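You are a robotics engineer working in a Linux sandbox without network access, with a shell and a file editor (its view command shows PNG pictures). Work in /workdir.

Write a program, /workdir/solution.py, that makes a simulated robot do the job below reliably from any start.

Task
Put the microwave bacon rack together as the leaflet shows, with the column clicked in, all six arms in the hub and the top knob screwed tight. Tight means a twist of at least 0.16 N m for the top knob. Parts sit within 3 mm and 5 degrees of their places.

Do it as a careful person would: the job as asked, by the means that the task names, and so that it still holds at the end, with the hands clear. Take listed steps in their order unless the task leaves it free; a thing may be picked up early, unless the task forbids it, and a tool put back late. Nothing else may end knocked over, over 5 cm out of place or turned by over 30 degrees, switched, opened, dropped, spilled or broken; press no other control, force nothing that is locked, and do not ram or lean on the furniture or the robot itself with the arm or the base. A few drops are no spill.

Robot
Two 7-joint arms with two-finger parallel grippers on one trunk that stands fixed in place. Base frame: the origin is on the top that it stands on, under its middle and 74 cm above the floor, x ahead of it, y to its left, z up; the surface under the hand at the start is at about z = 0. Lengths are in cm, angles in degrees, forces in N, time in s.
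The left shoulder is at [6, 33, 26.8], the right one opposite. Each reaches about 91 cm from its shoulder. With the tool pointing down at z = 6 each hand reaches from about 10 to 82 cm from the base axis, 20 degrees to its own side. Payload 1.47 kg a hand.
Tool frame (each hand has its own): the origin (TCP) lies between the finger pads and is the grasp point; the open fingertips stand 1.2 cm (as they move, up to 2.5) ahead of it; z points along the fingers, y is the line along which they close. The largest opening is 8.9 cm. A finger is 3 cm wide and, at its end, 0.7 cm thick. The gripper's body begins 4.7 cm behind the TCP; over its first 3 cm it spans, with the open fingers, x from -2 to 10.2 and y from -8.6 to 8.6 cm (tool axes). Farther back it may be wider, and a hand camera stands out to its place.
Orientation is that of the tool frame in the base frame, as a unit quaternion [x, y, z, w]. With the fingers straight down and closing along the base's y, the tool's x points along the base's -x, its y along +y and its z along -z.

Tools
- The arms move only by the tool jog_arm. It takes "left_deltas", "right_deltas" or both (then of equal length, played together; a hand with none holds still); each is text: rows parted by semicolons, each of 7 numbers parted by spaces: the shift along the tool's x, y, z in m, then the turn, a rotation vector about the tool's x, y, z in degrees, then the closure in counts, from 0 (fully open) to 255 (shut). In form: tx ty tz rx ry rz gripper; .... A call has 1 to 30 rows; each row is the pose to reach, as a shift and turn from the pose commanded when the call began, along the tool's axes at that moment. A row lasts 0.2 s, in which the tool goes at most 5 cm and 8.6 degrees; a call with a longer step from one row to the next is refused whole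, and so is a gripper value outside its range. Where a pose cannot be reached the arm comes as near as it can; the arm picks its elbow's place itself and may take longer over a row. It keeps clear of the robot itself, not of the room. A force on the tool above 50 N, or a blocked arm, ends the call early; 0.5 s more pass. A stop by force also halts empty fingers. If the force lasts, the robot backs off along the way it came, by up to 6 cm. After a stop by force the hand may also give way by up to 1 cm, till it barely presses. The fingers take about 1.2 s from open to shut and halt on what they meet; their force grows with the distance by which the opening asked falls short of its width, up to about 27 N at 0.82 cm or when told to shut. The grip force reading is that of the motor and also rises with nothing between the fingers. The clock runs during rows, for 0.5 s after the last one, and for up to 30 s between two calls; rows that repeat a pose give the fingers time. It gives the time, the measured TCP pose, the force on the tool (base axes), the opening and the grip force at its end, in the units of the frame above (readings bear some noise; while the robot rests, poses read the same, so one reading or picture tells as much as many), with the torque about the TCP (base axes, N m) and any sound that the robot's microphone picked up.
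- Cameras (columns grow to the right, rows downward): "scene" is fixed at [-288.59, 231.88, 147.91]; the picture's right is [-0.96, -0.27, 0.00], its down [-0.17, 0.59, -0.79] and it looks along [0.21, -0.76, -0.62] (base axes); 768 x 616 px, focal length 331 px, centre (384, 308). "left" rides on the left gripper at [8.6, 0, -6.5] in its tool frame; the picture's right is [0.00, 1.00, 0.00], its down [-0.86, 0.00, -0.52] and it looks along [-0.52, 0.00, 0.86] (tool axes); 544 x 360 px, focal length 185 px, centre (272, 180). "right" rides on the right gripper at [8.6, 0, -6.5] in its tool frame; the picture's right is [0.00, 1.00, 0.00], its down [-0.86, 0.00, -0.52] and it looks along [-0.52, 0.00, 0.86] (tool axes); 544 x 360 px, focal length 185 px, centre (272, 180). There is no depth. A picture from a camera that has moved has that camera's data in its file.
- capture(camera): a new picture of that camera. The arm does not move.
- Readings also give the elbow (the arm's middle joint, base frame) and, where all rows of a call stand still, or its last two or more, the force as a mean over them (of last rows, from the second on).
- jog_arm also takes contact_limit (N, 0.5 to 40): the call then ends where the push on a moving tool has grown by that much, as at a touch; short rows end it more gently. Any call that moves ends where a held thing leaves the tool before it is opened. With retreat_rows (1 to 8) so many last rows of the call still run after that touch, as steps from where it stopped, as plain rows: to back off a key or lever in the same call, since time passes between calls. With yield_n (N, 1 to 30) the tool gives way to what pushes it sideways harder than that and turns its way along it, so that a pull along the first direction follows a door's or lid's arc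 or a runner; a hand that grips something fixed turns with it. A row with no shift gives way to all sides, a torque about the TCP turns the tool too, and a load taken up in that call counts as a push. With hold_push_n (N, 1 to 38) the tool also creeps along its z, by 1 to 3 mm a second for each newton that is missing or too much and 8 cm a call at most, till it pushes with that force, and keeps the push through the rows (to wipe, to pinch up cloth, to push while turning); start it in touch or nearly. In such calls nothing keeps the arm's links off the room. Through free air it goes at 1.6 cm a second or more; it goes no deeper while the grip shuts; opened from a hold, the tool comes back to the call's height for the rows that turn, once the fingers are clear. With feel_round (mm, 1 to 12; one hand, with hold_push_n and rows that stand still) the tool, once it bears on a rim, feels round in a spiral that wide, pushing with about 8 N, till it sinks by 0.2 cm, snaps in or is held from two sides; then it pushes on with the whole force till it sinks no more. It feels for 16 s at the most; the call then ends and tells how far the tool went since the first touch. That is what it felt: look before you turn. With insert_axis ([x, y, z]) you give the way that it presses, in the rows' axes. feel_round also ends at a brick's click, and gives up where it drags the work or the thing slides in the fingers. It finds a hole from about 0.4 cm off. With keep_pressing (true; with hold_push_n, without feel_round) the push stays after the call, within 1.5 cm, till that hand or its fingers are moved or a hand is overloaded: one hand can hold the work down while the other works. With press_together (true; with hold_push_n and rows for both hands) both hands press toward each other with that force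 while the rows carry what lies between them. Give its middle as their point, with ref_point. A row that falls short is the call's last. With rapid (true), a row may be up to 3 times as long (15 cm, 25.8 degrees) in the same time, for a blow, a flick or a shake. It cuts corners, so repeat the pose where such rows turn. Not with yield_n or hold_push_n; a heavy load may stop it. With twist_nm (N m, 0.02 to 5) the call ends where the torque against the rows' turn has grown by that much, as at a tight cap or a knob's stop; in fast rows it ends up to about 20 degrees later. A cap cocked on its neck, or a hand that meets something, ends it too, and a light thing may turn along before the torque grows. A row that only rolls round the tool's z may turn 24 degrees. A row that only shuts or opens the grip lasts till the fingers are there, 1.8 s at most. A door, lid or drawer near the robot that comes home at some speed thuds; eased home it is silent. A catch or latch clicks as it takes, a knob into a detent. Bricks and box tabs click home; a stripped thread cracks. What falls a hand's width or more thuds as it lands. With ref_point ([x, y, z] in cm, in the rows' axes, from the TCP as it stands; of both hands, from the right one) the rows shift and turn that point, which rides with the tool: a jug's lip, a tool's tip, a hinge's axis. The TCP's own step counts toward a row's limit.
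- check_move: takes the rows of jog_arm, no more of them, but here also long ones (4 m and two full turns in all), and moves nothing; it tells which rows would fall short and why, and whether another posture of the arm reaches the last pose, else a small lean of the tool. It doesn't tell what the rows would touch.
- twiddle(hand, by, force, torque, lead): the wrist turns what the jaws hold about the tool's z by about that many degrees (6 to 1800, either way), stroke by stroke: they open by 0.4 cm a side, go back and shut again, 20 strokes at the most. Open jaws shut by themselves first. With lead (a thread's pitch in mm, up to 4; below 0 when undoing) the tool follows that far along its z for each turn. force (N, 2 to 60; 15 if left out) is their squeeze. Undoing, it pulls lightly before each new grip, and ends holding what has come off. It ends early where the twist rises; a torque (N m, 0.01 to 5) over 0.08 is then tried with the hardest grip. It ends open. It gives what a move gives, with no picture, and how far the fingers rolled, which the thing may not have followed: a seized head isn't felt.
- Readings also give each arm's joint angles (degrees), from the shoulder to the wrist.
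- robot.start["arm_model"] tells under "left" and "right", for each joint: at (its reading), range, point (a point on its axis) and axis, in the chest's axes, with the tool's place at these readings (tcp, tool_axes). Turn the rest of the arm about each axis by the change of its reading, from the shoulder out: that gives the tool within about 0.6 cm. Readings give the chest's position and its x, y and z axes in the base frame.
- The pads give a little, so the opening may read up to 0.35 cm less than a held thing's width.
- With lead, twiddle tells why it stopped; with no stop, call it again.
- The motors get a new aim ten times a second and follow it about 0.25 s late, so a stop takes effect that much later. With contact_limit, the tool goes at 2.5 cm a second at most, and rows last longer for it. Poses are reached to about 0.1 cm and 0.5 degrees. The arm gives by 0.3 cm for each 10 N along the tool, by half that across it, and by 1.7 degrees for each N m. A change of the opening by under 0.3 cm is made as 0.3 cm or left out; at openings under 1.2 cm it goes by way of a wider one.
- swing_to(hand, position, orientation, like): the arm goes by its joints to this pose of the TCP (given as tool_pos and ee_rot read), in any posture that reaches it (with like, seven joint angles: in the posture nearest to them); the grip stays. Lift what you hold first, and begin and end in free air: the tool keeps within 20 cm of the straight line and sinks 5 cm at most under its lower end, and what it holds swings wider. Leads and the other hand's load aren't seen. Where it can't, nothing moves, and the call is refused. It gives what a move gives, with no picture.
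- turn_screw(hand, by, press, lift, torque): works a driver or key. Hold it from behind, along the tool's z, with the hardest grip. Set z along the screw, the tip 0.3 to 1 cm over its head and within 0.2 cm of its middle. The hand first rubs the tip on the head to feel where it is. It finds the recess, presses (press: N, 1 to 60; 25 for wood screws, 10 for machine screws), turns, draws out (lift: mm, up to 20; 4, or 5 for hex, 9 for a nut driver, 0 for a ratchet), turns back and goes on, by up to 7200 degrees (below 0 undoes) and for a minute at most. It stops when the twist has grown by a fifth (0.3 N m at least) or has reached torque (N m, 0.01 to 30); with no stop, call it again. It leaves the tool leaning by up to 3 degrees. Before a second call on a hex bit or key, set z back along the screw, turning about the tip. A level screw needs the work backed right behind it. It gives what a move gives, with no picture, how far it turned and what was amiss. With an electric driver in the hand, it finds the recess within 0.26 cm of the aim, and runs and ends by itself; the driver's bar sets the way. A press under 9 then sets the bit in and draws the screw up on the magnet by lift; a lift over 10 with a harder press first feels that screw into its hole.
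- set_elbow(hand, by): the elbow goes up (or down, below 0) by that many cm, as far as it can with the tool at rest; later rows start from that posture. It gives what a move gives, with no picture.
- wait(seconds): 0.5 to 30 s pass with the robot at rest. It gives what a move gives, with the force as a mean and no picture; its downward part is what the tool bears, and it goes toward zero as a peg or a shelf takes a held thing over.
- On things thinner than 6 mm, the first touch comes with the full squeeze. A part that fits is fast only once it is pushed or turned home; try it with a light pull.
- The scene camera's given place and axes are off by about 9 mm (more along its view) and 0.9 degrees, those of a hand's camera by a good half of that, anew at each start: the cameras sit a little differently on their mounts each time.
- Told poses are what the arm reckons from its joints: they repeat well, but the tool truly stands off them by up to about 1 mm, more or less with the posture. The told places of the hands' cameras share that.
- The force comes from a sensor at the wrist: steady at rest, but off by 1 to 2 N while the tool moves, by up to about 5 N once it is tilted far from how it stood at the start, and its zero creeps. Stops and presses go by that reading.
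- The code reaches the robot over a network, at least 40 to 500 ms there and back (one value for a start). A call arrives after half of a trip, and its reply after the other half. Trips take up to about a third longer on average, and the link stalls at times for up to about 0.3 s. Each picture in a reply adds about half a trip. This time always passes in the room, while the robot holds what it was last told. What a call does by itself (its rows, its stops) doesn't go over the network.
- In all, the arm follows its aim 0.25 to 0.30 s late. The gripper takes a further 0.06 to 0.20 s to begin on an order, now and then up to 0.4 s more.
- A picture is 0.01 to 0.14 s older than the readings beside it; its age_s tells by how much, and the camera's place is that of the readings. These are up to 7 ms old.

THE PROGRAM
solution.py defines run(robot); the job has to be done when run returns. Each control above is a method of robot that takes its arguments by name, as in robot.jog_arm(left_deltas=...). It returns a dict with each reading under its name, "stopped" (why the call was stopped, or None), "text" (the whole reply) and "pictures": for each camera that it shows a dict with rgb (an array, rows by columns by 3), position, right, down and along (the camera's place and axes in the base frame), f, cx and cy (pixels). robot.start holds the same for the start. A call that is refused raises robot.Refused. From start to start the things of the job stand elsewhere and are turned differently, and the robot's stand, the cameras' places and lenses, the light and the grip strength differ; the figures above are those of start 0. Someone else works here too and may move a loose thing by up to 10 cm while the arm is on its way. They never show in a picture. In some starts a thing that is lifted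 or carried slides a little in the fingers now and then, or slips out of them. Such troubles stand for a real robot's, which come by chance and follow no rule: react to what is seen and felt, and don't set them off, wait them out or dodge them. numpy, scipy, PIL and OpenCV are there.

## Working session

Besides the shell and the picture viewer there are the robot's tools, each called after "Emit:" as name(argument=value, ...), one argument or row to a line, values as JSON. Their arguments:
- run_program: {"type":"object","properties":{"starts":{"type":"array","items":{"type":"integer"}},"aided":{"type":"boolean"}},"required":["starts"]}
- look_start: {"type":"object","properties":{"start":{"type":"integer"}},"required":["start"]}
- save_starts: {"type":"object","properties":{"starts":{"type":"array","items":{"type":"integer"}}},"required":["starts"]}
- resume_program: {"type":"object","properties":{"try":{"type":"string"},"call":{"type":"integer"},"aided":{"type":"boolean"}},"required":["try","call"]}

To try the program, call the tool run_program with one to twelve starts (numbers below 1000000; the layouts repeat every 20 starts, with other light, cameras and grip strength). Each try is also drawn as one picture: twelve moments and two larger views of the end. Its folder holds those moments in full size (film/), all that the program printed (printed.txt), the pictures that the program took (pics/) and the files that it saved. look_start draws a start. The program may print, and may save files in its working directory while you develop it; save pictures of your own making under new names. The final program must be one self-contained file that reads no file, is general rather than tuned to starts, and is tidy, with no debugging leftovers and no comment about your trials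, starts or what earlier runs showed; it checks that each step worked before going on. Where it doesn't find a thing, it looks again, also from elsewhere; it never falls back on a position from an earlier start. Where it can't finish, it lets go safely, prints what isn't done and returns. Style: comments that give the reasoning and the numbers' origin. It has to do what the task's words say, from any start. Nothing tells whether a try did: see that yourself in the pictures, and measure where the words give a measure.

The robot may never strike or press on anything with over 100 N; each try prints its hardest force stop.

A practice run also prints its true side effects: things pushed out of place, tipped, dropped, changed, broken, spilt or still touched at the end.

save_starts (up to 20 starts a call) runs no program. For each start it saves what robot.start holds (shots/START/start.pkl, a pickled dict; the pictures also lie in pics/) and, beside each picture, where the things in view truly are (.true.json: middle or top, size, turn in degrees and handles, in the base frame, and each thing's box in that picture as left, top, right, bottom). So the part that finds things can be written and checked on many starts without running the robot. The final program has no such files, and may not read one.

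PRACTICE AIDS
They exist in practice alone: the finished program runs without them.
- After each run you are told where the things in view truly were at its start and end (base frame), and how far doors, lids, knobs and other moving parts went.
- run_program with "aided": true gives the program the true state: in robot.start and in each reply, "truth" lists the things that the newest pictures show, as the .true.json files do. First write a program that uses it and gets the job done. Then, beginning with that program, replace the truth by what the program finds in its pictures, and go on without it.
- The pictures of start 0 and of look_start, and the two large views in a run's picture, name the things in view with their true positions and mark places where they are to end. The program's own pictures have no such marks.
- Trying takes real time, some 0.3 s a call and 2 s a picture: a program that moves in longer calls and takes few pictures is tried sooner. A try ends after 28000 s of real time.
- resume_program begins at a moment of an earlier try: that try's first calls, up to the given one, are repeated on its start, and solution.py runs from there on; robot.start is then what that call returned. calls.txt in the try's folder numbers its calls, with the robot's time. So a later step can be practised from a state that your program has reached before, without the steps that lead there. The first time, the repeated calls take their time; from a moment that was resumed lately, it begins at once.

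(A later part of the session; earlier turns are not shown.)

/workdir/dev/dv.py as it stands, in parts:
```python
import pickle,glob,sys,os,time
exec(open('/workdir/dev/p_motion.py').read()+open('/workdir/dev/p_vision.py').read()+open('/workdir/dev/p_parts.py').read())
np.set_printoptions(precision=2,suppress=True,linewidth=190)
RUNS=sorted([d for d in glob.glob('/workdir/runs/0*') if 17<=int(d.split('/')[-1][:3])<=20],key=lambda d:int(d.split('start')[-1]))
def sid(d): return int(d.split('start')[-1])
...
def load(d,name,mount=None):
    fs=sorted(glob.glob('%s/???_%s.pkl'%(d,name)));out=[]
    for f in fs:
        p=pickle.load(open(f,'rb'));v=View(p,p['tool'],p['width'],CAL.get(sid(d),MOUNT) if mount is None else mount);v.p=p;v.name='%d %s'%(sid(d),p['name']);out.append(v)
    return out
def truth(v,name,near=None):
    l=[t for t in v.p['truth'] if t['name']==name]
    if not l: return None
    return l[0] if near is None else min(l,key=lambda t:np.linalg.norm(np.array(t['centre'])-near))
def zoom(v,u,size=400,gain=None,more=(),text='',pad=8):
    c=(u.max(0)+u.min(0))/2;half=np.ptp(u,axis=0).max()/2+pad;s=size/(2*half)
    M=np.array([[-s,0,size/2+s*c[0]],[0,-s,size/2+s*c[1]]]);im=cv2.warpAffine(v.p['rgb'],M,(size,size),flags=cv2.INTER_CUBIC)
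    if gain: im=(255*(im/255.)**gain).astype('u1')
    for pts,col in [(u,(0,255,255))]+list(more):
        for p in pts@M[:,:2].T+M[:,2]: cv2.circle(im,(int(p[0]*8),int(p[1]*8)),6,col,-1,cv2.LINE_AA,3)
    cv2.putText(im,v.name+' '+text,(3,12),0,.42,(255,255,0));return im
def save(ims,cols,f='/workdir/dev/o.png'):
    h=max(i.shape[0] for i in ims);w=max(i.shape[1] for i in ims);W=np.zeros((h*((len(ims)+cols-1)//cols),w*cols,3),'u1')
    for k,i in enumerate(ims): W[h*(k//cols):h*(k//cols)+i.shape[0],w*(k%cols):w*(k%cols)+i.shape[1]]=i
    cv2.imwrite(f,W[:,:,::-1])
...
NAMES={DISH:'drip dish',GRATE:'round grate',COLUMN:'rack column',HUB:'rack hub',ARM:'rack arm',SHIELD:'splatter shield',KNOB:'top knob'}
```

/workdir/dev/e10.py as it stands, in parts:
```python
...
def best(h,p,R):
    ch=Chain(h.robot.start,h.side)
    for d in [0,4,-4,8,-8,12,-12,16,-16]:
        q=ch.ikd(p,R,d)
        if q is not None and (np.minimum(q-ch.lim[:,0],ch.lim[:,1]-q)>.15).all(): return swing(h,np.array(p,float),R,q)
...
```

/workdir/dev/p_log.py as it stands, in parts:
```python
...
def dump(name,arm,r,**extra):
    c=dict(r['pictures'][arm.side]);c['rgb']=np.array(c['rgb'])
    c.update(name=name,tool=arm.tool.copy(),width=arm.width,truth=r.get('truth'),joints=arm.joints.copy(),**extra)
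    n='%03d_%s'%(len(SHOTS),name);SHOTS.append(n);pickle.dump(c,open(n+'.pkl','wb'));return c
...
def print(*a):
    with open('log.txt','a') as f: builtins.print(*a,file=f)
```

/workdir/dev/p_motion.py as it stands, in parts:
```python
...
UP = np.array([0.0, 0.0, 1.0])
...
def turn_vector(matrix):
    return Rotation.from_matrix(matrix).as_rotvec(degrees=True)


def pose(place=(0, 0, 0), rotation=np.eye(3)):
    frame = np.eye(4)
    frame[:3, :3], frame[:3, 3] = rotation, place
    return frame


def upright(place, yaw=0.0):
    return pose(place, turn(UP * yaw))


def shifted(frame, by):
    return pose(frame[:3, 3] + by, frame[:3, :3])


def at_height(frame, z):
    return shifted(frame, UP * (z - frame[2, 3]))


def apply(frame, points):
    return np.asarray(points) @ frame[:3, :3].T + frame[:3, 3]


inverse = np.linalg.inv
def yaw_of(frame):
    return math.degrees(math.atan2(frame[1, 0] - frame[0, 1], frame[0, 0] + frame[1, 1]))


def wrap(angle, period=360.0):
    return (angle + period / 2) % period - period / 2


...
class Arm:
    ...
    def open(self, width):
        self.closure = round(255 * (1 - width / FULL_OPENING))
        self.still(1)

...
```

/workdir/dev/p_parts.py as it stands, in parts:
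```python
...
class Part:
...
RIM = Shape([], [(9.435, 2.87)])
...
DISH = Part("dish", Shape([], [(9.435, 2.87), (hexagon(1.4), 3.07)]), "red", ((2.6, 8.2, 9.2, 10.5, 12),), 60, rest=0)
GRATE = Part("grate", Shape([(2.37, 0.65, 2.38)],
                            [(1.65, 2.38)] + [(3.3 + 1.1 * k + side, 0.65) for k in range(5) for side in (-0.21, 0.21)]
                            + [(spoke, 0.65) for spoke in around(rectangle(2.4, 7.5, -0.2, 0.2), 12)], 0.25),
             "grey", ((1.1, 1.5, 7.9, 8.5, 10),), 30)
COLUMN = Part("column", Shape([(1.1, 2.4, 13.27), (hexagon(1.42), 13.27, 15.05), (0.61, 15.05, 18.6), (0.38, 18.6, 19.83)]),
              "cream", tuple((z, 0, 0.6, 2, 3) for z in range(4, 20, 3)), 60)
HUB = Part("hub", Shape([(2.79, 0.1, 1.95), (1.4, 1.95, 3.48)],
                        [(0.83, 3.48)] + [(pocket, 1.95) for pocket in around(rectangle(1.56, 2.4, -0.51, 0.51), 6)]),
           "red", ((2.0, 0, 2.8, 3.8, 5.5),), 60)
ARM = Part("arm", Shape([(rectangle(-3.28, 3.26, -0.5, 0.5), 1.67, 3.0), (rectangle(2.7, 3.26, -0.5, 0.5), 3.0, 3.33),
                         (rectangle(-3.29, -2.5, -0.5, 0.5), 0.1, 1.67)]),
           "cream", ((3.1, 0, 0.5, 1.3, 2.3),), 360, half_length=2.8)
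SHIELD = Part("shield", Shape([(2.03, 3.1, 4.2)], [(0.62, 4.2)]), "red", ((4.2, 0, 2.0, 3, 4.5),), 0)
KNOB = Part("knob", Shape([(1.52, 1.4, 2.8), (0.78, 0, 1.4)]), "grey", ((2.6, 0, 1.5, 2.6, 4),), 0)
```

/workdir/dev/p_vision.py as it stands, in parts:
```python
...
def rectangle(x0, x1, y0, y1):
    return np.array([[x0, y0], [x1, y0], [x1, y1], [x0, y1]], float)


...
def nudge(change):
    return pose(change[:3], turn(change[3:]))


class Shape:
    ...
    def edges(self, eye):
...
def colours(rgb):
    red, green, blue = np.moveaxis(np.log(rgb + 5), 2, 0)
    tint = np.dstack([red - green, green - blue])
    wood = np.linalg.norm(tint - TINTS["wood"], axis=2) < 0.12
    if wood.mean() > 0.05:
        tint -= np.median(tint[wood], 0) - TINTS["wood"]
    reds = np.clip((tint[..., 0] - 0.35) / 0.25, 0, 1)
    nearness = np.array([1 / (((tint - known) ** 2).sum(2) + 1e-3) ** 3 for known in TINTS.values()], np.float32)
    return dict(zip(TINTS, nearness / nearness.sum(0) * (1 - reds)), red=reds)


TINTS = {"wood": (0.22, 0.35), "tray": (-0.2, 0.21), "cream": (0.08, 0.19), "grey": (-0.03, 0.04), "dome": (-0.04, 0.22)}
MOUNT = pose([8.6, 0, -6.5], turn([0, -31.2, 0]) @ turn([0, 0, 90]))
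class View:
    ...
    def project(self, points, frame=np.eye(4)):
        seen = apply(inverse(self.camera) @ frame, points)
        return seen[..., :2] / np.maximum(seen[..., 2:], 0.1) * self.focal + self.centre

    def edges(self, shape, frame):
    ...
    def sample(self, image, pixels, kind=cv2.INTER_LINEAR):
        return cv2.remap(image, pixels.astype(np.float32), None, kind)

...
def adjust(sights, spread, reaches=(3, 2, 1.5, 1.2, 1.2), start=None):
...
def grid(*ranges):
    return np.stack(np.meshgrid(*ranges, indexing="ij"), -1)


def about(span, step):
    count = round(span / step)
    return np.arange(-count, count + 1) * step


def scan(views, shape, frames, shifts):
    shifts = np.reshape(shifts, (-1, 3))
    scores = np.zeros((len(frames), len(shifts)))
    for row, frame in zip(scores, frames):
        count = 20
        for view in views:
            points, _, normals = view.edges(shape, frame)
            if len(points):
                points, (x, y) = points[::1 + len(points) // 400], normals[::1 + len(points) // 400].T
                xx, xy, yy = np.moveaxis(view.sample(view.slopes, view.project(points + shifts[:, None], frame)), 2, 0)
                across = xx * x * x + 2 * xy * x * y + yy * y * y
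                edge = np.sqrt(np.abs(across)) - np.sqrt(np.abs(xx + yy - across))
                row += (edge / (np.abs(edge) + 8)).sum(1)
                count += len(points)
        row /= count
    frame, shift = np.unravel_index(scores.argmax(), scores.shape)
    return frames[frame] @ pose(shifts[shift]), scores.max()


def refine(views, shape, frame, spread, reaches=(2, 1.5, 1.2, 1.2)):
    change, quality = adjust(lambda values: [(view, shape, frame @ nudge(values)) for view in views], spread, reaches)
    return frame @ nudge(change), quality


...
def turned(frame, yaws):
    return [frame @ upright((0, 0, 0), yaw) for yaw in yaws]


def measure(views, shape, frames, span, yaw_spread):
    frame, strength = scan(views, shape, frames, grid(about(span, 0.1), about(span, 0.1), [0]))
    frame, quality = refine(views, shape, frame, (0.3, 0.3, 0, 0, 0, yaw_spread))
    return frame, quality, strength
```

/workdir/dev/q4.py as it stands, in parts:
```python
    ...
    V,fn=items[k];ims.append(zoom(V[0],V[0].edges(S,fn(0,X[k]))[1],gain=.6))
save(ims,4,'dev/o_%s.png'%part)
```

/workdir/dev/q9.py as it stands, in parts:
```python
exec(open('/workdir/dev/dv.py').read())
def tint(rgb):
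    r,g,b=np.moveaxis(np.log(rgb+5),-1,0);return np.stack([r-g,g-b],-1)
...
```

```bash
cd /workdir; python - <<'E'
s=open('dev/p_vision.py').read()
s=s.replace('''    wood = np.linalg.norm(tint - TINTS["wood"], axis=2) < 0.12
    if wood.mean() > 0.05:
        tint -= np.median(tint[wood], 0) - TINTS["wood"]
''','''    casts = [(tint - TINTS[name])[np.linalg.norm(tint - TINTS[name], axis=2) < 0.14] for name in ("wood", "tray")]
    tint -= np.mean([np.median(cast, 0) for cast in casts if len(cast) > 3000] or [0], 0)
''').replace('"wood": (0.22, 0.35), "tray": (-0.2, 0.21), "cream": (0.08, 0.19), "grey": (-0.03, 0.04)','"wood": (0.21, 0.37), "tray": (-0.19, 0.22), "cream": (0.08, 0.19), "grey": (0, 0.04)')
s=s.replace('''def refine(views, shape, frame, spread, reaches=(2, 1.5, 1.2, 1.2)):
    change, quality = adjust(lambda values: [(view, shape, frame @ nudge(values)) for view in views], spread, reaches)
    return frame @ nudge(change), quality
''','''def refine(views, shape, frame, spread, pivot=(0, 0, 0), start=None):
    def moved(values):
        return frame @ pose(pivot) @ nudge(values) @ inverse(pose(pivot))
    change, quality = adjust(lambda values: [(view, shape, moved(values)) for view in views], spread, (2, 1.5, 1.2, 1.2), start)
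    return moved(change), quality
''')
open('dev/p_vision.py','w').write(s)
E
cat > dev/q10.py <<'E'
exec(open('/workdir/dev/dv.py').read())
rng=np.random.default_rng(0)
def pc(a): return np.percentile(a,[0,50,100],axis=0).T.round(2).tolist() if len(a) else None
H={GRATE:2.42,COLUMN:19.85,HUB:3.5,ARM:3.35,SHIELD:4.2,KNOB:2.8}
def in_hand(v,part,held,pivot):
    base=v.tool@held;piv=pose(pivot)
    spins=[(a,0) for a in np.arange(-4,12.1,2)] if part is ARM else [(0,a) for a in about(12,2)] if part in(GRATE,HUB) else [(0,0)]
    f,e=scan([v],part.shape,[base@piv@nudge([0,0,0,0,*s])@inverse(piv) for s in spins],grid([0],[0],np.arange(-1.5,.31,.05)))
    d=inverse(piv)@inverse(base)@f@piv
    f,q=refine([v],part.shape,base,(.03,.05,1,.3,5 if part is ARM else .5,5 if part in(GRATE,HUB) else .3*(part.period>0)),pivot,np.r_[d[:3,3],turn_vector(d[:3,:3])])
    return f,q
for part in list(NAMES)[1:]:
  if sys.argv[1:] and part.name not in sys.argv: continue
  A=[];B=[];C=[];Z=[];ims=[]
  for d in RUNS:
    for tag in ['arm%d'%k for k in range(6)] if part is ARM else [part.name]:
      try: hv,h0=load(d,tag+'_hover')[0],load(d,tag+'_held0')[0]
      except IndexError: continue
      def tr(v,near=None):
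        t=truth(v,NAMES[part],v.tool[:3,3]+1.4*v.tool[:3,0]*-1 if near is None else near);return t,upright(np.array(t['centre'])-UP*H[part]/2,t['yaw'])
      t,F=tr(hv,h0.tool[:3,3]-1.4*h0.tool[:3,0]);F=at_height(F,.45)
      f=F@nudge([*rng.uniform(-.3,.3,2),0,0,0,rng.uniform(-2,2)])
      f,q,e=measure([hv],part.shape,turned(f,np.arange(0,60,3) if part is COLUMN else about(4,2) if part.period else [0]),.5,3 if part.period else 0)
      def err(f,F,v): return np.r_[v.tool[:3,:3].T@(f-F)[:3,3],wrap(yaw_of(f)-yaw_of(F),part.period) if part.period else 0]
      A.append(np.r_[err(f,F,hv),q]);Z.append(refine([hv],part.shape,f,(.5,.5,.4,0,0,1))[0][2,3])
      t,F=tr(h0);f=F@nudge([*rng.uniform(-.1,.1,2),0,0,0,0]);f=at_height(f,.45)
      f,q,e=measure([h0],part.shape,turned(f,about(4,2) if part in(GRATE,HUB) else [0]),.3,3 if part in(GRATE,HUB) else .5 if part.period else 0)
      e0=err(f,F,h0);B.append(np.r_[e0,q]);held=inverse(h0.tool)@f;pivot=apply(inverse(held),[0,0,1.9])
      for kind in('carry','held1','stuck'):
        for v in load(d,tag+'_'+kind):
            t,F=tr(v);f,q=in_hand(v,part,held,pivot);f2=f@pose(UP*H[part]/2);e1=err(f2,F@pose(UP*H[part]/2),v);tilt=np.degrees(np.arccos(min(1,f[2,2])))
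            C.append(np.r_[e1,tilt-t['tilt'],q])
            if abs(e1[:3]).max()>.2 or abs(e1[3])>1.5 or abs(tilt-t['tilt'])>1.8 or q<.3:
                print('   ',v.name,C[-1],t['tilt'],(inverse(v.tool)@f-held)[:3,3]);ims.append(zoom(v,v.edges(part.shape,f)[1],gain=.5,size=300))
  print(part.name,'z free',pc(Z))
  for n,X in(('hover',A),('held0',B),('later',C)): X=np.array(X);print('  ',n,X.mean(0),X.std(0),abs(X).max(0),X[:,-1].min().round(2))
  if ims: save(ims[:10],5,'dev/o_%s.png'%part.name)
E
export OMP_NUM_THREADS=1 OPENBLAS_NUM_THREADS=1; python dev/q10.py arm > /tmp/a.txt & python dev/q10.py grate column hub shield knob | cut -c1-150 | head -70; wait; head -30 /tmp/a.txt; tail -4 /tmp/a.txt
```

```text
    4 grate_carry [ 0.01  0.07  0.01 -3.68  0.18  0.67] 0 [0.04 0.   0.64]
grate z free [0.41, 0.46, 0.52]
   hover [-0.06  0.02  0.    0.62  0.8 ] [0.04 0.05 0.   1.43 0.05] [0.12 0.09 0.   4.18 0.87] 0.67
   held0 [-0.05 -0.   -0.06 -0.03  0.75] [0.05 0.05 0.   0.23 0.05] [0.11 0.1  0.07 0.44 0.84] 0.64
   later [-0.05  0.03 -0.02 -0.13  0.27  0.74] [0.05 0.05 0.04 0.64 0.27 0.06] [0.15 0.16 0.12 3.68 1.38 0.84] 0.53
    10 column_carry [ 0.21  0.04  0.04 -0.29  0.28  0.64] 0 [ 0.1   0.01 -0.02]
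column z free [0.36, 0.48, 0.57]
   hover [-0.    0.01 -0.   -2.03  0.85] [0.03 0.05 0.   2.42 0.04] [0.07 0.1  0.   6.16 0.92] 0.8
   held0 [0.04 0.02 0.03 0.   0.73] [0.03 0.04 0.   0.07 0.06] [0.13 0.12 0.03 0.14 0.79] 0.53
   later [0.06 0.01 0.02 0.05 0.27 0.71] [0.05 0.04 0.05 0.19 0.31 0.07] [0.21 0.12 0.16 0.74 0.65 0.84] 0.57
hub z free [0.36, 0.43, 0.49]
   hover [-0.02  0.01  0.    0.04  0.84] [0.03 0.04 0.   0.23 0.07] [0.07 0.08 0.01 0.54 0.92] 0.67
   held0 [-0.02  0.01 -0.    0.32  0.82] [0.04 0.02 0.02 0.3  0.07] [0.11 0.08 0.1  0.99 0.92] 0.64
   later [-0.05  0.01 -0.    0.11  0.14  0.8 ] [0.04 0.05 0.04 0.35 0.29 0.05] [0.12 0.12 0.09 0.77 0.74 0.89] 0.69
shield z free [0.34, 0.44, 0.52]
   hover [ 0.02  0.01 -0.    0.    0.96] [0.05 0.05 0.   0.   0.02] [0.08 0.12 0.   0.   0.98] 0.9
   held0 [ 0.01  0.03 -0.05  0.    0.94] [0.05 0.07 0.   0.   0.05] [0.14 0.19 0.05 0.   0.99] 0.83
   later [ 0.03  0.01 -0.05  0.    0.31  0.93] [0.05 0.05 0.04 0.   0.18 0.04] [0.11 0.11 0.11 0.   0.76 0.97] 0.82
knob z free [0.28, 0.54, 0.71]
   hover [ 0.05  0.   -0.01  0.    0.64] [0.05 0.04 0.01 0.   0.09] [0.19 0.1  0.05 0.   0.77] 0.48
   held0 [ 0.04 -0.   -0.05  0.    0.55] [0.07 0.04 0.01 0.   0.09] [0.2  0.08 0.08 0.   0.69] 0.38
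   later [0.04 0.01 0.03 0.   0.11 0.58] [0.06 0.04 0.04 0.   0.33 0.08] [0.17 0.09 0.13 0.   0.79 0.7 ] 0.37
    0 arm0_held1 [-0.07 -0.03  0.26  0.61  3.08  0.61] 0 [ 0.12 -0.05  0.21]
    0 arm1_held1 [-0.07 -0.05  0.2  -0.96  3.11  0.71] 0 [ 0.12 -0.02  0.2 ]
    0 arm3_held1 [-0.07 -0.03  0.2  -0.42  2.49  0.81] 0 [ 0.12 -0.02  0.21]
    0 arm5_held1 [-0.02  0.05  0.28  0.58  1.77  0.76] 3 [0.22 0.02 0.56]
    2 arm0_held1 [ 0.18 -0.05  0.15 -0.43  3.93  0.63] 0 [ 0.18 -0.01  0.12]
    2 arm4_held1 [ 0.08 -0.1   0.23 -0.79  3.04  0.68] 0 [ 0.15 -0.01  0.22]
    3 arm0_held1 [ 0.02  0.06 -0.16  0.19  2.68  0.7 ] 0 [-0.1  -0.   -0.15]
    3 arm1_held1 [0.01 0.12 0.25 0.14 3.21 0.75] 0 [0.15 0.   0.25]
    3 arm2_held1 [-0.2   0.08 -0.16  0.19  1.33  0.64] 1 [-0.11  0.03 -0.19]
    3 arm3_held1 [-0.17 -0.01  0.05  0.01  1.94  0.68] 0 [-0.07 -0.    0.11]
    3 arm4_carry [-0.06  0.03  0.18 -0.11  3.7   0.8 ] 0 [ 0.15 -0.01  0.2 ]
    3 arm4_held1 [-0.1   0.02  0.2  -0.08  3.09  0.67] 0 [ 0.13 -0.02  0.22]
    3 arm4_stuck [-0.03 -0.02 -0.12 -0.12  3.53  0.54] 0 [ 0.15  0.02 -0.13]
    3 arm5_held1 [-0.06 -0.02  0.33  0.15  1.15  0.66] 0 [ 0.06 -0.01  0.3 ]
    4 arm2_held1 [ 0.12 -0.01  0.59  0.67  8.73  0.78] 3 [0.52 0.01 0.73]
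    4 arm4_carry [0.08 0.   0.12 0.1  4.45 0.83] 0 [0.19 0.   0.16]
    4 arm4_held1 [ 0.08  0.07  0.29 -0.44  3.19  0.75] 0 [0.14 0.02 0.22]
    5 arm1_held1 [0.11 0.05 0.38 0.06 6.02 0.75] 0 [0.27 0.01 0.39]
    5 arm3_held1 [-0.01  0.    0.2  -0.32  2.57  0.83] 4 [ 0.27 -0.01  0.42]
    5 arm5_held1 [0.   0.   0.17 0.39 2.62 0.75] 3 [0.28 0.01 0.44]
    6 arm1_held1 [0.   0.   0.28 0.58 3.43 0.67] 0 [0.14 0.01 0.21]
    6 arm2_held1 [-0.04  0.04 -0.1   0.6   2.36  0.72] 0 [ 0.12 -0.01 -0.07]
    6 arm5_held1 [0.   0.04 0.28 0.36 3.38 0.86] 0 [0.13 0.01 0.24]
    7 arm0_held1 [0.05 0.05 0.1  0.79 2.22 0.53] 1 [0.15 0.01 0.19]
    7 arm1_held1 [0.02 0.1  0.43 0.58 3.82 0.41] 1 [ 0.23 -0.    0.37]
    7 arm3_carry [-0.12  0.11 -0.1   0.89  2.23  0.63] 0 [-0.09  0.02 -0.1 ]
    7 arm3_held1 [-0.15  0.07 -0.37 -0.01  6.    0.38] 0 [-0.26  0.   -0.36]
    7 arm3_stuck [-0.17  0.11 -0.39  0.03  4.94  0.31] 0 [-0.22  0.02 -0.41]
    7 arm4_stuck [-0.08  0.02 -0.26  0.77  5.17  0.49] 0 [ 0.24 -0.01 -0.24]
    7 arm5_carry [ 0.02 -0.05  0.26  0.3   7.16  0.55] 0 [ 0.32 -0.01  0.26]
arm z free [0.23, 0.44, 0.68]
   hover [0.01 0.   0.   0.   0.93] [0.06 0.06 0.   0.38 0.04] [0.19 0.21 0.   1.05 1.  ] 0.77
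   held0 [-0.05 -0.01 -0.02 -0.09  0.88] [0.05 0.06 0.   0.27 0.08] [0.17 0.18 0.03 0.64 0.99] 0.66
   later [-0.04  0.01  0.06 -0.03  1.38  0.79] [0.07 0.05 0.15 0.4  1.99 0.12] [ 0.2   0.17  0.7   1.15 12.1   0.98] 0.31
```

View /workdir/dev/o_arm.png

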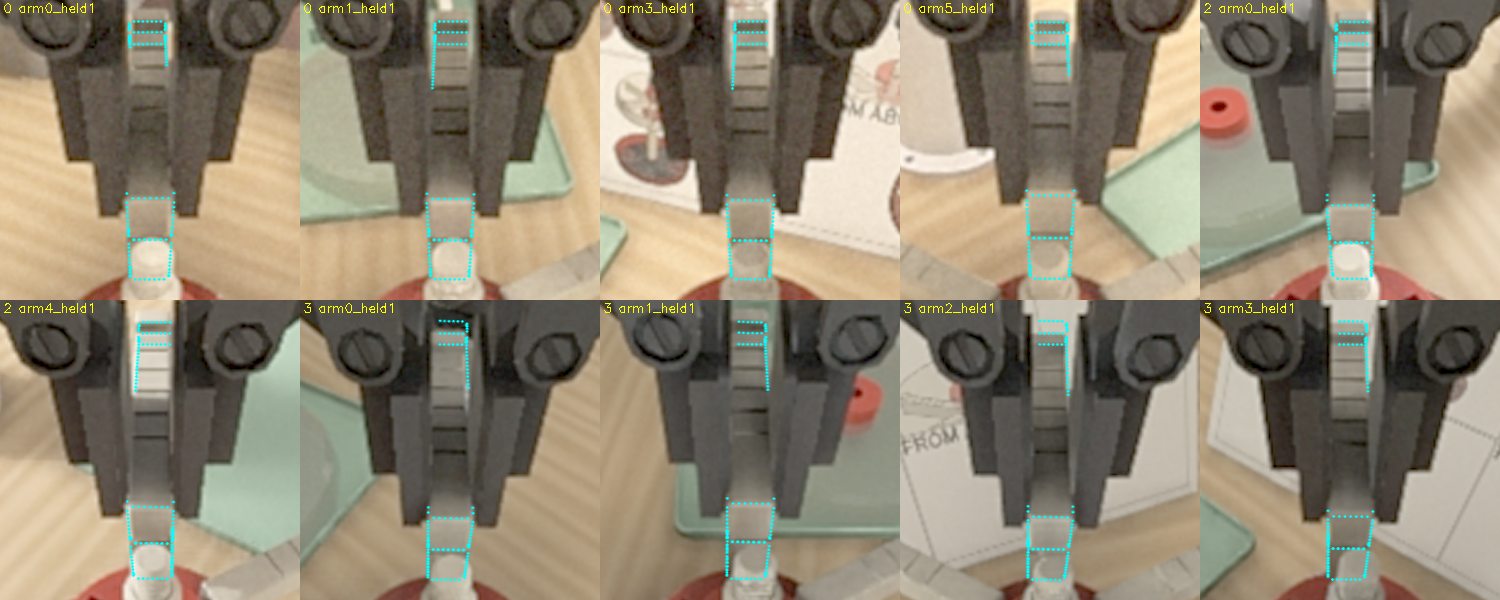

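```bash
cd /workdir; cat > dev/q11.py <<'E'
exec(open('/workdir/dev/dv.py').read())
D={sid(d):d for d in RUNS};ims=[]
for s,tag in((0,'arm5'),(7,'arm3'),(4,'arm2'),(5,'arm3'),(14,'arm1')):
    for k in('held0','carry','held1'):
        v=load(D[s],tag+'_'+k)[0];c=v.project([[0,0,1.]],v.tool)[0].round().astype(int);im=v.p['rgb'][c[1]-62:c[1]+85,c[0]-22:c[0]+22][::-1,::-1]
        im=cv2.resize((255*(im/255.)**.5).astype('u1'),None,fx=2.6,fy=4.5,interpolation=cv2.INTER_CUBIC);cv2.putText(im,v.name.replace('arm',''),(0,12),0,.4,(255,255,0));ims.append(im)
save(ims,15)
E
python dev/q11.py
```

```text
(no output)
```

View /workdir/dev/o.png

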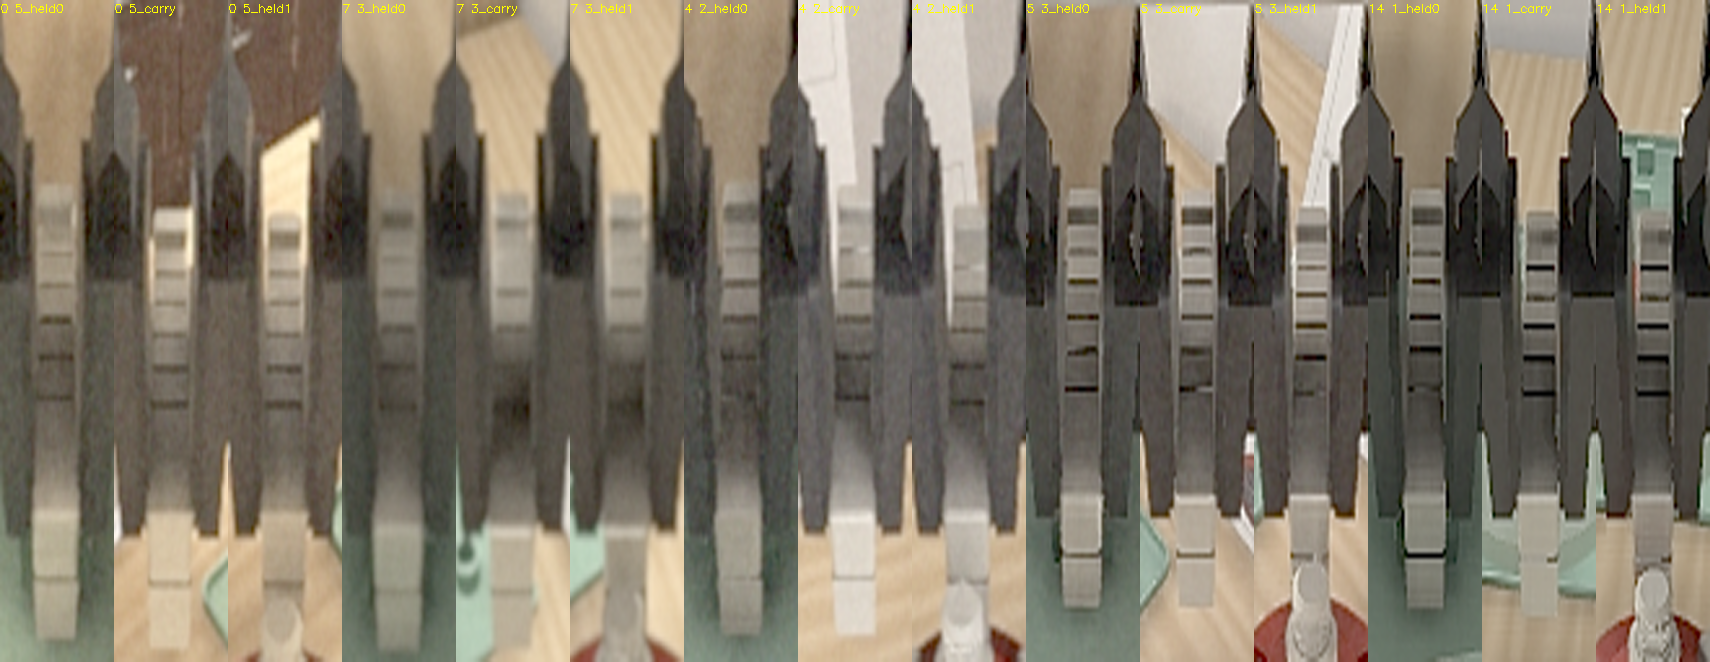

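```bash
cd /workdir; cat > dev/q11.py <<'E'
exec(open('/workdir/dev/dv.py').read())
xs=np.arange(-4,4.2,.04);zs=np.arange(-.4,3.4,.04)
for kind in('hover','held0'):
  P=[];Q=[]
  for d in RUNS:
    h0=load(d,'arm4_held0')[0];v=load(d,'arm4_'+kind)[0];t=truth(v,'rack arm',h0.tool[:3,3]-1.4*h0.tool[:3,0]);f=upright([*t['centre'][:2],.45],t['yaw'])
    f,q,e=measure([v],ARM.shape,[f],.2,1)
    P.append(np.log(v.sample(v.rgb,v.project(grid(xs,[-.2,0,.2],[3.])[:,:,0],f),cv2.INTER_CUBIC).mean((1,2))+3))
    Q.append(np.log(v.sample(v.rgb,v.project(grid([-3.29],[-.2,0,.2],zs)[0],f),cv2.INTER_CUBIC).mean((0,2))+3))
  for a,p in((xs,np.mean(P,0)),(zs,np.mean(Q,0))):
    g=np.gradient(p);print(kind,[(round(float(a[i]),2),int(g[i]*1000)) for i in range(1,len(g)-1) if abs(g[i])>abs(g[i-1]) and abs(g[i])>=abs(g[i+1]) and abs(g[i])>.006])
E
python dev/q11.py
```

```text
hover [(-3.88, 32), (-3.68, 8), (-3.32, 53), (-1.32, -44), (-1.2, 36), (-0.52, -41), (-0.4, 42), (0.28, -29), (0.44, 27), (1.08, -45), (1.2, 38), (1.88, -44), (2.04, 32), (2.24, -12), (2.72, -78), (3.0, 85), (3.6, -93), (3.92, 7)]
hover [(0.16, 36), (1.76, 16), (2.96, 27)]
held0 [(-3.88, 6), (-3.68, 8), (-3.44, 35), (-3.28, -83), (-2.8, -44), (-2.52, -32), (-2.36, -27), (-2.16, -22), (-1.72, -12), (-1.36, -67), (-1.2, 40), (-1.12, 37), (-0.52, -138), (-0.4, 181), (0.08, 34), (0.28, -125), (0.4, 205), (0.84, 8), (1.08, -129), (1.2, 158), (1.44, -8), (1.84, -113), (2.0, 106), (2.24, -19), (2.68, -130), (3.12, 114), (3.8, -60)]
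held0 [(0.12, 86), (0.8, 14), (1.52, -60), (1.68, 77), (2.16, 6), (2.56, 7), (2.84, 29), (3.04, -72)]
```

```bash
cd /workdir; python - <<'E'
s=open('dev/p_parts.py').read()
a=s.index('ARM = Part');b=s.index('SHIELD = Part')
s=s[:a]+'''ARM = Part("arm", Shape([(rectangle(-3.29, 3.26, -0.5, 0.5), 1.68, 3.0), (rectangle(2.7, 3.26, -0.5, 0.5), 3.0, 3.33),
                         (rectangle(-3.29, -2.5, -0.5, 0.5), 0.12, 1.52)],
                        [(rectangle(x - 0.07, x + 0.07, -0.4, 0.4), 3.0) for x in np.arange(-1.27, 2, 0.8)], 0.12),
           "cream", ((3.1, 0, 0.5, 1.3, 2.3),), 360, half_length=2.8)
'''+s[b:]
open('dev/p_parts.py','w').write(s)
s=open('dev/q10.py').read()
s=s.replace("np.arange(-4,12.1,2)]","np.arange(-3,12.1,.75)]").replace("about(12,2)]","about(12,1)]").replace("about(4,2)","about(4,1)").replace("np.arange(0,60,3)","np.arange(0,60,2)").replace(".31,.05",".31,.04")
s=s.replace("            t,F=tr(v);f,q=in_hand","            c=truth(v,'rack column')\n            if part is ARM: v.blockers.append((COLUMN.shape,upright([*c['centre'][:2],.9],c['yaw'])))\n            t,F=tr(v);f,q=in_hand")
open('dev/q10.py','w').write(s)
E
export OMP_NUM_THREADS=1 OPENBLAS_NUM_THREADS=1; python dev/q10.py arm > /tmp/a.txt & python dev/q10.py grate column | cut -c1-150 | head -70; wait; head -30 /tmp/a.txt; tail -4 /tmp/a.txt; wc -l /tmp/a.txt
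```

```text
    3 grate_carry [-0.01  0.04 -0.06 -3.4   0.45  0.6 ] 0 [ 0.01 -0.   -0.02]
grate z free [0.41, 0.46, 0.52]
   hover [-0.06  0.02  0.    0.23  0.81] [0.04 0.05 0.   0.85 0.05] [0.12 0.09 0.   3.73 0.87] 0.67
   held0 [-0.05 -0.   -0.06 -0.03  0.75] [0.05 0.05 0.   0.23 0.05] [0.11 0.1  0.07 0.45 0.84] 0.64
   later [-0.05  0.03 -0.03 -0.12  0.24  0.75] [0.05 0.05 0.04 0.6  0.21 0.06] [0.15 0.16 0.12 3.4  0.71 0.84] 0.58
    10 column_carry [ 0.21  0.04  0.04 -0.29  0.29  0.63] 0 [ 0.11  0.01 -0.02]
column z free [0.36, 0.48, 0.56]
   hover [-0.    0.01 -0.   -1.77  0.85] [0.03 0.05 0.   1.93 0.04] [0.07 0.1  0.   4.58 0.93] 0.8
   held0 [0.04 0.02 0.03 0.   0.73] [0.03 0.04 0.   0.07 0.06] [0.13 0.12 0.03 0.14 0.79] 0.53
   later [0.06 0.01 0.03 0.05 0.27 0.71] [0.05 0.04 0.05 0.19 0.31 0.07] [0.21 0.12 0.16 0.74 0.66 0.84] 0.58
    3 arm0_held1 [ 0.09  0.06 -0.1   0.07  2.36  0.6 ] 0 [ 0.11 -0.01 -0.09]
    3 arm3_carry [-0.04  0.09 -0.03  0.01  2.27  0.7 ] 0 [ 0.11  0.01 -0.06]
    4 arm4_held1 [ 0.06  0.06 -0.02 -0.61  2.77  0.75] 0 [ 0.11  0.01 -0.09]
    7 arm3_carry [-0.11  0.11 -0.12  0.96  2.06  0.53] 0 [-0.08  0.02 -0.13]
    7 arm3_held1 [0.04 0.1  0.38 0.2  5.56 0.33] 0 [0.26 0.03 0.39]
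    7 arm3_stuck [-0.11  0.03  0.53 -0.36  1.16  0.49] 0 [-0.05 -0.06  0.52]
    7 arm4_stuck [-0.13  0.04 -0.1   0.58  1.97  0.58] 0 [ 0.1   0.02 -0.08]
    8 arm0_carry [-0.01 -0.07 -0.08 -0.34  2.51  0.59] 0 [-0.1   0.   -0.09]
    8 arm5_stuck [ 0.01 -0.04 -0.05  0.01  2.27  0.77] 0 [ 0.09  0.01 -0.06]
    9 arm1_carry [-0.01 -0.04 -0.14 -0.24  2.94  0.68] 0 [ 0.14  0.01 -0.1 ]
    9 arm3_carry [-0.11 -0.02 -0.16  0.74  2.5   0.63] 0 [-0.1   0.03 -0.11]
    10 arm3_carry [-0.02  0.01 -0.18 -0.25  2.87  0.71] 0 [ 0.14  0.01 -0.1 ]
    12 arm1_held1 [-0.01 -0.02  0.15 -0.39 10.31  0.55] 0 [ 0.48 -0.05  0.07]
    15 arm1_held1 [-0.18  0.02 -0.16 -0.01  2.49  0.52] 0 [-0.1  -0.01 -0.13]
    15 arm2_stuck [-0.09  0.04 -0.08  0.24  2.93  0.58] 3 [0.28 0.02 0.17]
arm z free [0.24, 0.44, 0.79]
   hover [-0.01  0.    0.    0.    0.87] [0.09 0.06 0.   0.38 0.06] [0.7  0.21 0.   1.05 0.95] 0.58
   held0 [-0.05 -0.01 -0.02 -0.09  0.86] [0.05 0.06 0.   0.29 0.07] [0.18 0.18 0.03 0.67 0.97] 0.64
   later [-0.04  0.01 -0.02 -0.02  0.57  0.82] [0.05 0.05 0.06 0.41 0.94 0.1 ] [ 0.18  0.13  0.53  1.19 10.31  0.97] 0.33
arm z free [0.24, 0.44, 0.79]
   hover [-0.01  0.    0.    0.    0.87] [0.09 0.06 0.   0.38 0.06] [0.7  0.21 0.   1.05 0.95] 0.58
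   held0 [-0.05 -0.01 -0.02 -0.09  0.86] [0.05 0.06 0.   0.29 0.07] [0.18 0.18 0.03 0.67 0.97] 0.64
   later [-0.04  0.01 -0.02 -0.02  0.57  0.82] [0.05 0.05 0.06 0.41 0.94 0.1 ] [ 0.18  0.13  0.53  1.19 10.31  0.97] 0.33
19 /tmp/a.txt
```

```bash
cd /workdir; python - <<'E'
s=open('dev/p_parts.py').read()
a=s.index('ARM = Part');b=s.index('SHIELD = Part')
s=s[:a]+'''ARM = Part("arm", Shape([(rectangle(-3.25, 3.26, -0.5, 0.5), 1.65, 3.0), (rectangle(2.7, 3.26, -0.5, 0.5), 3.0, 3.33),
                         (rectangle(-3.29, -2.5, -0.5, 0.5), 0.12, 2.97)]),
           "cream", ((3.1, 0, 0.5, 1.3, 2.3),), 360, half_length=2.8)
'''+s[b:]
open('dev/p_parts.py','w').write(s)
E
cat > dev/q12.py <<'E'
exec(open('/workdir/dev/dv.py').read())
def pc(a): return np.percentile(a,[0,50,100],axis=0).T.round(2).tolist() if len(a) else None
LINES=np.array([(x,0,3) for x in np.arange(-1.27,2,.8)]+[(-3.29,0,1.6)])
ENDS=np.array([(-3.29,0,.12),(-3.29,0,2.99),(3.26,0,3.33),(2.7,0,3.33),(2.7,0,3.0)])
def sag(v,base,pivot,sig=.6,c1=.05,c2=.04,we=1,pen=.3):
    tone=np.log(v.rgb+10);
    line=cv2.Sobel(tone.mean(2),-1,0,2,ksize=1);edge=np.linalg.norm(cv2.Sobel(tone,-1,0,1,ksize=1),axis=2)/2
    line,edge=(cv2.blur(k,(7,1)) for k in (line,edge));line=line/(abs(line)+c1);edge=edge/(edge+c2)
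    slides=np.arange(-.15,1.3,.02);best=(-9,)
    for a in np.arange(-4,14,.25):
        f=base@pose(pivot)@nudge([0,0,0,0,a,0])@inverse(pose(pivot));down=slides[:,None,None]*-f[2,:3]
        s=v.sample(line,v.project(LINES+down,f)).sum(1)+we*v.sample(edge,v.project(ENDS+down,f)).sum(1)-pen*(abs(slides)+abs(a)/10)
        if s.max()>best[0]: best=s.max(),shifted(f,-UP*slides[s.argmax()]),slides[s.argmax()],a
    return best
import functools
if not os.path.exists('/tmp/arms.pkl'):
  L=[]
  for d in RUNS:
    for k in range(6):
      tag='arm%d'%k
      try: h0=load(d,tag+'_held0')[0]
      except IndexError: continue
      t=truth(h0,'rack arm',h0.tool[:3,3]-1.4*h0.tool[:3,0]);f=upright([*t['centre'][:2],.45],t['yaw'])
      f,q,e=measure([h0],ARM.shape,[f],.3,.5);L.append((d,tag,inverse(h0.tool)@f))
  pickle.dump(L,open('/tmp/arms.pkl','wb'))
L=pickle.load(open('/tmp/arms.pkl','rb'))
for kind in ('held0','carry','held1'):
  S=[(load(d,tag+'_'+kind)[0],held) for d,tag,held in L]
  for kw in (dict(),dict(we=2),dict(c1=.02,c2=.02),dict(c1=.1,c2=.1,we=1.5)):
    R=[]
    for v,held in S:
        t=truth(v,'rack arm',v.tool[:3,3]-1.4*v.tool[:3,0]);s,f,sl,a=sag(v,v.tool@held,apply(inverse(held),[0,0,1.9]),**kw)
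        e=v.tool[:3,:3].T@(apply(f,[0,0,1.67])-t['centre']);R.append([e[0],e[2],abs(a)-t['tilt'],s])
        if not kw and (abs(e[2])>.2 or abs(R[-1][2])>1.8): print('    ',v.name,np.array(R[-1]),t['tilt'],sl.round(2),a)
        if not kw and kind=='held1' and t['tilt']>1: print('    slid',v.name,t['tilt'],sl.round(2),a)
    R=np.array(R);print(kind,kw,R.mean(0),R.std(0),abs(R).max(0),R[:,3].min().round(2),(abs(R[:,2])>1.8).sum())
E
export OMP_NUM_THREADS=1 OPENBLAS_NUM_THREADS=1; time python dev/q12.py
```

```text
     14 arm4_held0 [ 0.06 -0.09  2.5   7.05] 0 -0.13 2.5
held0 {} [-0.03 -0.03  0.45  8.37] [0.05 0.02 0.38 0.65] [0.19 0.09 2.5  9.54] 6.68 1
held0 {'we': 2} [-0.03 -0.03  0.44 12.64] [0.05 0.02 0.38 0.71] [ 0.19  0.09  2.5  14.06] 10.86 1
held0 {'c1': 0.02, 'c2': 0.02} [-0.04 -0.04  0.45  9.06] [0.05 0.02 0.42 0.74] [ 0.19  0.21  2.5  10.15] 7.12 1
held0 {'c1': 0.1, 'c2': 0.1, 'we': 1.5} [-0.03 -0.03  0.44  9.01] [0.05 0.02 0.37 0.68] [ 0.19  0.09  2.5  10.58] 7.31 1
carry {} [-0.03 -0.02  0.3   8.47] [0.05 0.04 0.48 0.75] [0.17 0.12 1.5  9.76] 6.12 0
carry {'we': 2} [-0.03 -0.02  0.32 12.7 ] [0.05 0.04 0.48 0.83] [ 0.17  0.13  1.5  14.2 ] 10.05 0
carry {'c1': 0.02, 'c2': 0.02} [-0.03 -0.02  0.33  9.17] [0.05 0.04 0.61 0.79] [ 0.17  0.12  4.   10.3 ] 6.63 1
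carry {'c1': 0.1, 'c2': 0.1, 'we': 1.5} [-0.03 -0.02  0.33  9.09] [0.05 0.04 0.48 0.84] [ 0.17  0.13  1.5  10.68] 6.11 0
    slid 0 arm5_held1 3 0.15 4.0
    slid 4 arm0_held1 2 0.09 2.5
    slid 4 arm2_held1 3 0.13 3.25
    slid 4 arm5_held1 3 0.13 2.5
    slid 5 arm0_held1 5 0.21 3.75
    slid 5 arm3_held1 4 0.09 3.5
    slid 5 arm5_held1 3 0.07 3.5
    slid 6 arm3_held1 3 0.13 3.75
    slid 8 arm4_held1 3 0.13 2.25
    slid 10 arm2_held1 3 0.11 3.0
     12 arm1_held1 [-0.12 -0.01  2.5   6.31] 0 -0.13 2.5
    slid 14 arm1_held1 3 0.13 3.25
    slid 14 arm2_held1 4 0.13 5.5
    slid 15 arm3_held1 4 0.15 4.75
    slid 15 arm4_held1 3 0.07 4.5
    slid 17 arm1_held1 3 0.11 4.0
    slid 17 arm2_held1 3 0.11 2.75
     18 arm1_held1 [-0.05  0.02  2.25  5.75] 0 -0.03 2.25
held1 {} [-0.03 -0.03  0.37  7.96] [0.06 0.04 0.56 0.81] [0.19 0.16 2.5  9.25] 5.74 2
held1 {'we': 2} [-0.03 -0.03  0.39 11.86] [0.06 0.04 0.54 0.92] [ 0.19  0.16  2.5  13.36] 8.78 1
held1 {'c1': 0.02, 'c2': 0.02} [-0.03 -0.01  0.51  8.72] [0.06 0.12 1.41 0.85] [ 0.24  0.63 13.    9.97] 6.34 7
held1 {'c1': 0.1, 'c2': 0.1, 'we': 1.5} [-0.03 -0.03  0.38  8.36] [0.06 0.04 0.53 0.89] [0.19 0.16 2.25 9.97] 5.65 1
real	0m43.398s
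user	0m40.631s
sys	0m2.659s
```

```bash
cd /workdir; sed -i 's/len(points) \/\/ 400/len(points) \/\/ 800/g' dev/p_vision.py; cat > dev/q13.py <<'E'
exec(open('/workdir/dev/dv.py').read())
rng=np.random.default_rng(0)
H={DISH:3,GRATE:2.42,COLUMN:19.85,HUB:3.5,ARM:3.35,SHIELD:4.2,KNOB:2.8}
PART={n:p for p,n in NAMES.items()}
def fr(t): return upright(np.array(t['centre'])-UP*H[PART[t['name']]]/2,t['yaw'])
Z={DISH:0,COLUMN:.88,HUB:14.05,SHIELD:15.5,GRATE:.8,KNOB:20.4}
for tag,target,shape in [('grate_carry',DISH,RIM),('grate_held1',DISH,RIM),('grate_done',GRATE,None),('column_carry',DISH,None),('column_held1',DISH,RIM),('column_done',COLUMN,None),('hub_carry',COLUMN,None),('hub_held1',COLUMN,None),('hub_held1',DISH,RIM),('hub_done',HUB,None),
   ('arm0_carry',HUB,None),('arm0_held1',HUB,None),('arm2_held1',HUB,None),('arm5_carry',HUB,None),('arm5_held1',HUB,None),('arm5_done',HUB,None),('arm5_done',DISH,RIM),('shield_carry',COLUMN,None),('shield_held1',HUB,None),('shield_held1',DISH,RIM),('shield_done',SHIELD,None),('knob_carry',SHIELD,None),('knob_held1',SHIELD,None),('knob_done',KNOB,None)]:
    R=[];shape=shape or target.shape
    for d in RUNS:
      for v in load(d,tag):
        t=truth(v,NAMES[target])
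        if t is None: continue
        F=at_height(fr(t),Z[target])
        for o in v.p['truth']:
            if o is not t and o['name'] in PART and np.linalg.norm(np.array(o['centre'][:2])-t['centre'][:2])<8: v.blockers.append((PART[o['name']].shape,fr(o)))
        keyed=target in(HUB,GRATE)
        f=F@nudge([*rng.uniform(-.3,.3,2),0,0,0,keyed*rng.uniform(-4,4)])
        f,q,e=measure([v],shape,turned(f,about(8,1) if keyed else [0]),.5,4*keyed)
        g,q2=refine([v],shape,f,(.3,.3,.4,0,0,4*keyed))
        R.append(np.r_[(v.tool[:3,:3].T@(f-F)[:3,3])[:2],wrap(yaw_of(f)-yaw_of(F)),g[2,3]-Z[target],q])
    R=np.array(R);print('%-13s %-7s'%(tag,target.name),len(R),R.mean(0),R.std(0),abs(R).max(0)[:4],R[:,-1].min().round(2))
E
export OMP_NUM_THREADS=1 OPENBLAS_NUM_THREADS=1; time python dev/q13.py
```

```text
grate_carry   dish    19 [-0.02 -0.01  0.   -0.09  0.62] [0.09 0.05 0.   0.06 0.06] [0.22 0.11 0.   0.22] 0.47
grate_held1   dish    19 [-0.07  0.    0.   -0.    0.67] [0.07 0.03 0.   0.05 0.08] [0.19 0.06 0.   0.11] 0.49
grate_done    grate   19 [-0.05 -0.01  0.03  0.03  0.82] [0.05 0.05 0.36 0.02 0.04] [0.14 0.12 0.64 0.07] 0.68
column_carry  dish    19 [ 0.03 -0.02  0.   -0.07  0.95] [0.06 0.05 0.   0.06 0.05] [0.14 0.12 0.   0.24] 0.83
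column_held1  dish    19 [ 0.01 -0.02  0.   -0.03  0.95] [0.05 0.04 0.   0.03 0.04] [0.12 0.09 0.   0.11] 0.84
column_done   column  19 [ 0.03 -0.    0.    0.14  0.83] [0.03 0.03 0.   0.09 0.05] [0.08 0.06 0.   0.39] 0.71
hub_carry     column  19 [0.04 0.   0.   0.41 0.82] [0.05 0.03 0.   0.24 0.06] [0.22 0.07 0.   1.01] 0.73
hub_held1     column  19 [ 0.06 -0.    0.    0.3   0.82] [0.07 0.03 0.   0.21 0.06] [0.3  0.09 0.   0.84] 0.67
hub_held1     dish    19 [ 0.01 -0.01  0.   -0.07  0.94] [0.06 0.05 0.   0.06 0.05] [0.11 0.15 0.   0.19] 0.78
hub_done      hub     19 [-0.01  0.01  0.03  0.05  0.78] [0.03 0.03 0.3  0.06 0.07] [0.08 0.07 0.72 0.26] 0.59
arm0_carry    hub     19 [-0.02  0.01  0.02  0.    0.88] [0.04 0.04 0.27 0.08 0.03] [0.1  0.1  0.5  0.16] 0.83
arm0_held1    hub     19 [-0.02  0.03 -0.02  0.04  0.86] [0.04 0.04 0.27 0.03 0.05] [0.09 0.13 0.56 0.1 ] 0.78
arm2_held1    hub     19 [-0.03  0.01 -0.1   0.03  0.77] [0.04 0.03 0.51 0.06 0.06] [0.1  0.06 1.41 0.15] 0.61
arm5_carry    hub     19 [-0.03 -0.01 -0.39  0.12  0.8 ] [0.04 0.04 1.38 0.11 0.05] [0.1  0.09 5.22 0.25] 0.68
arm5_held1    hub     19 [-0.02  0.01 -0.71  0.02  0.81] [0.04 0.04 2.18 0.05 0.06] [0.08 0.09 5.64 0.11] 0.68
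arm5_done     hub     19 [ 0.01  0.01 -0.44  0.09  0.79] [0.04 0.04 1.84 0.07 0.05] [0.07 0.07 5.18 0.21] 0.72
arm5_done     dish    19 [ 0.02  0.    0.   -0.04  0.97] [0.05 0.03 0.   0.04 0.03] [0.13 0.09 0.   0.11] 0.89
shield_carry  column  19 [0.08 0.   0.   0.01 0.71] [0.08 0.03 0.   0.09 0.05] [0.4  0.09 0.   0.26] 0.63
shield_held1  hub     19 [ 0.01  0.    0.63 -0.05  0.53] [0.03 0.05 2.34 0.03 0.11] [0.07 0.09 5.72 0.12] 0.34
shield_held1  dish    19 [ 0.02 -0.01  0.   -0.02  0.74] [0.07 0.04 0.   0.03 0.11] [0.13 0.1  0.   0.08] 0.47
shield_done   shield  19 [-0.    0.01  0.    0.04  0.87] [0.04 0.03 0.   0.05 0.05] [0.08 0.07 0.   0.11] 0.79
knob_carry    shield  19 [-0.01  0.02  0.    0.04  0.88] [0.04 0.04 0.   0.06 0.04] [0.1  0.12 0.   0.12] 0.81
knob_held1    shield  19 [-0.    0.01  0.    0.02  0.88] [0.04 0.04 0.   0.05 0.05] [0.1  0.09 0.   0.16] 0.76
knob_done     knob    19 [ 0.05 -0.    0.    0.11  0.73] [0.04 0.03 0.   0.05 0.06] [0.14 0.05 0.   0.23] 0.59
real	0m44.936s
user	0m43.722s
sys	0m1.068s
```

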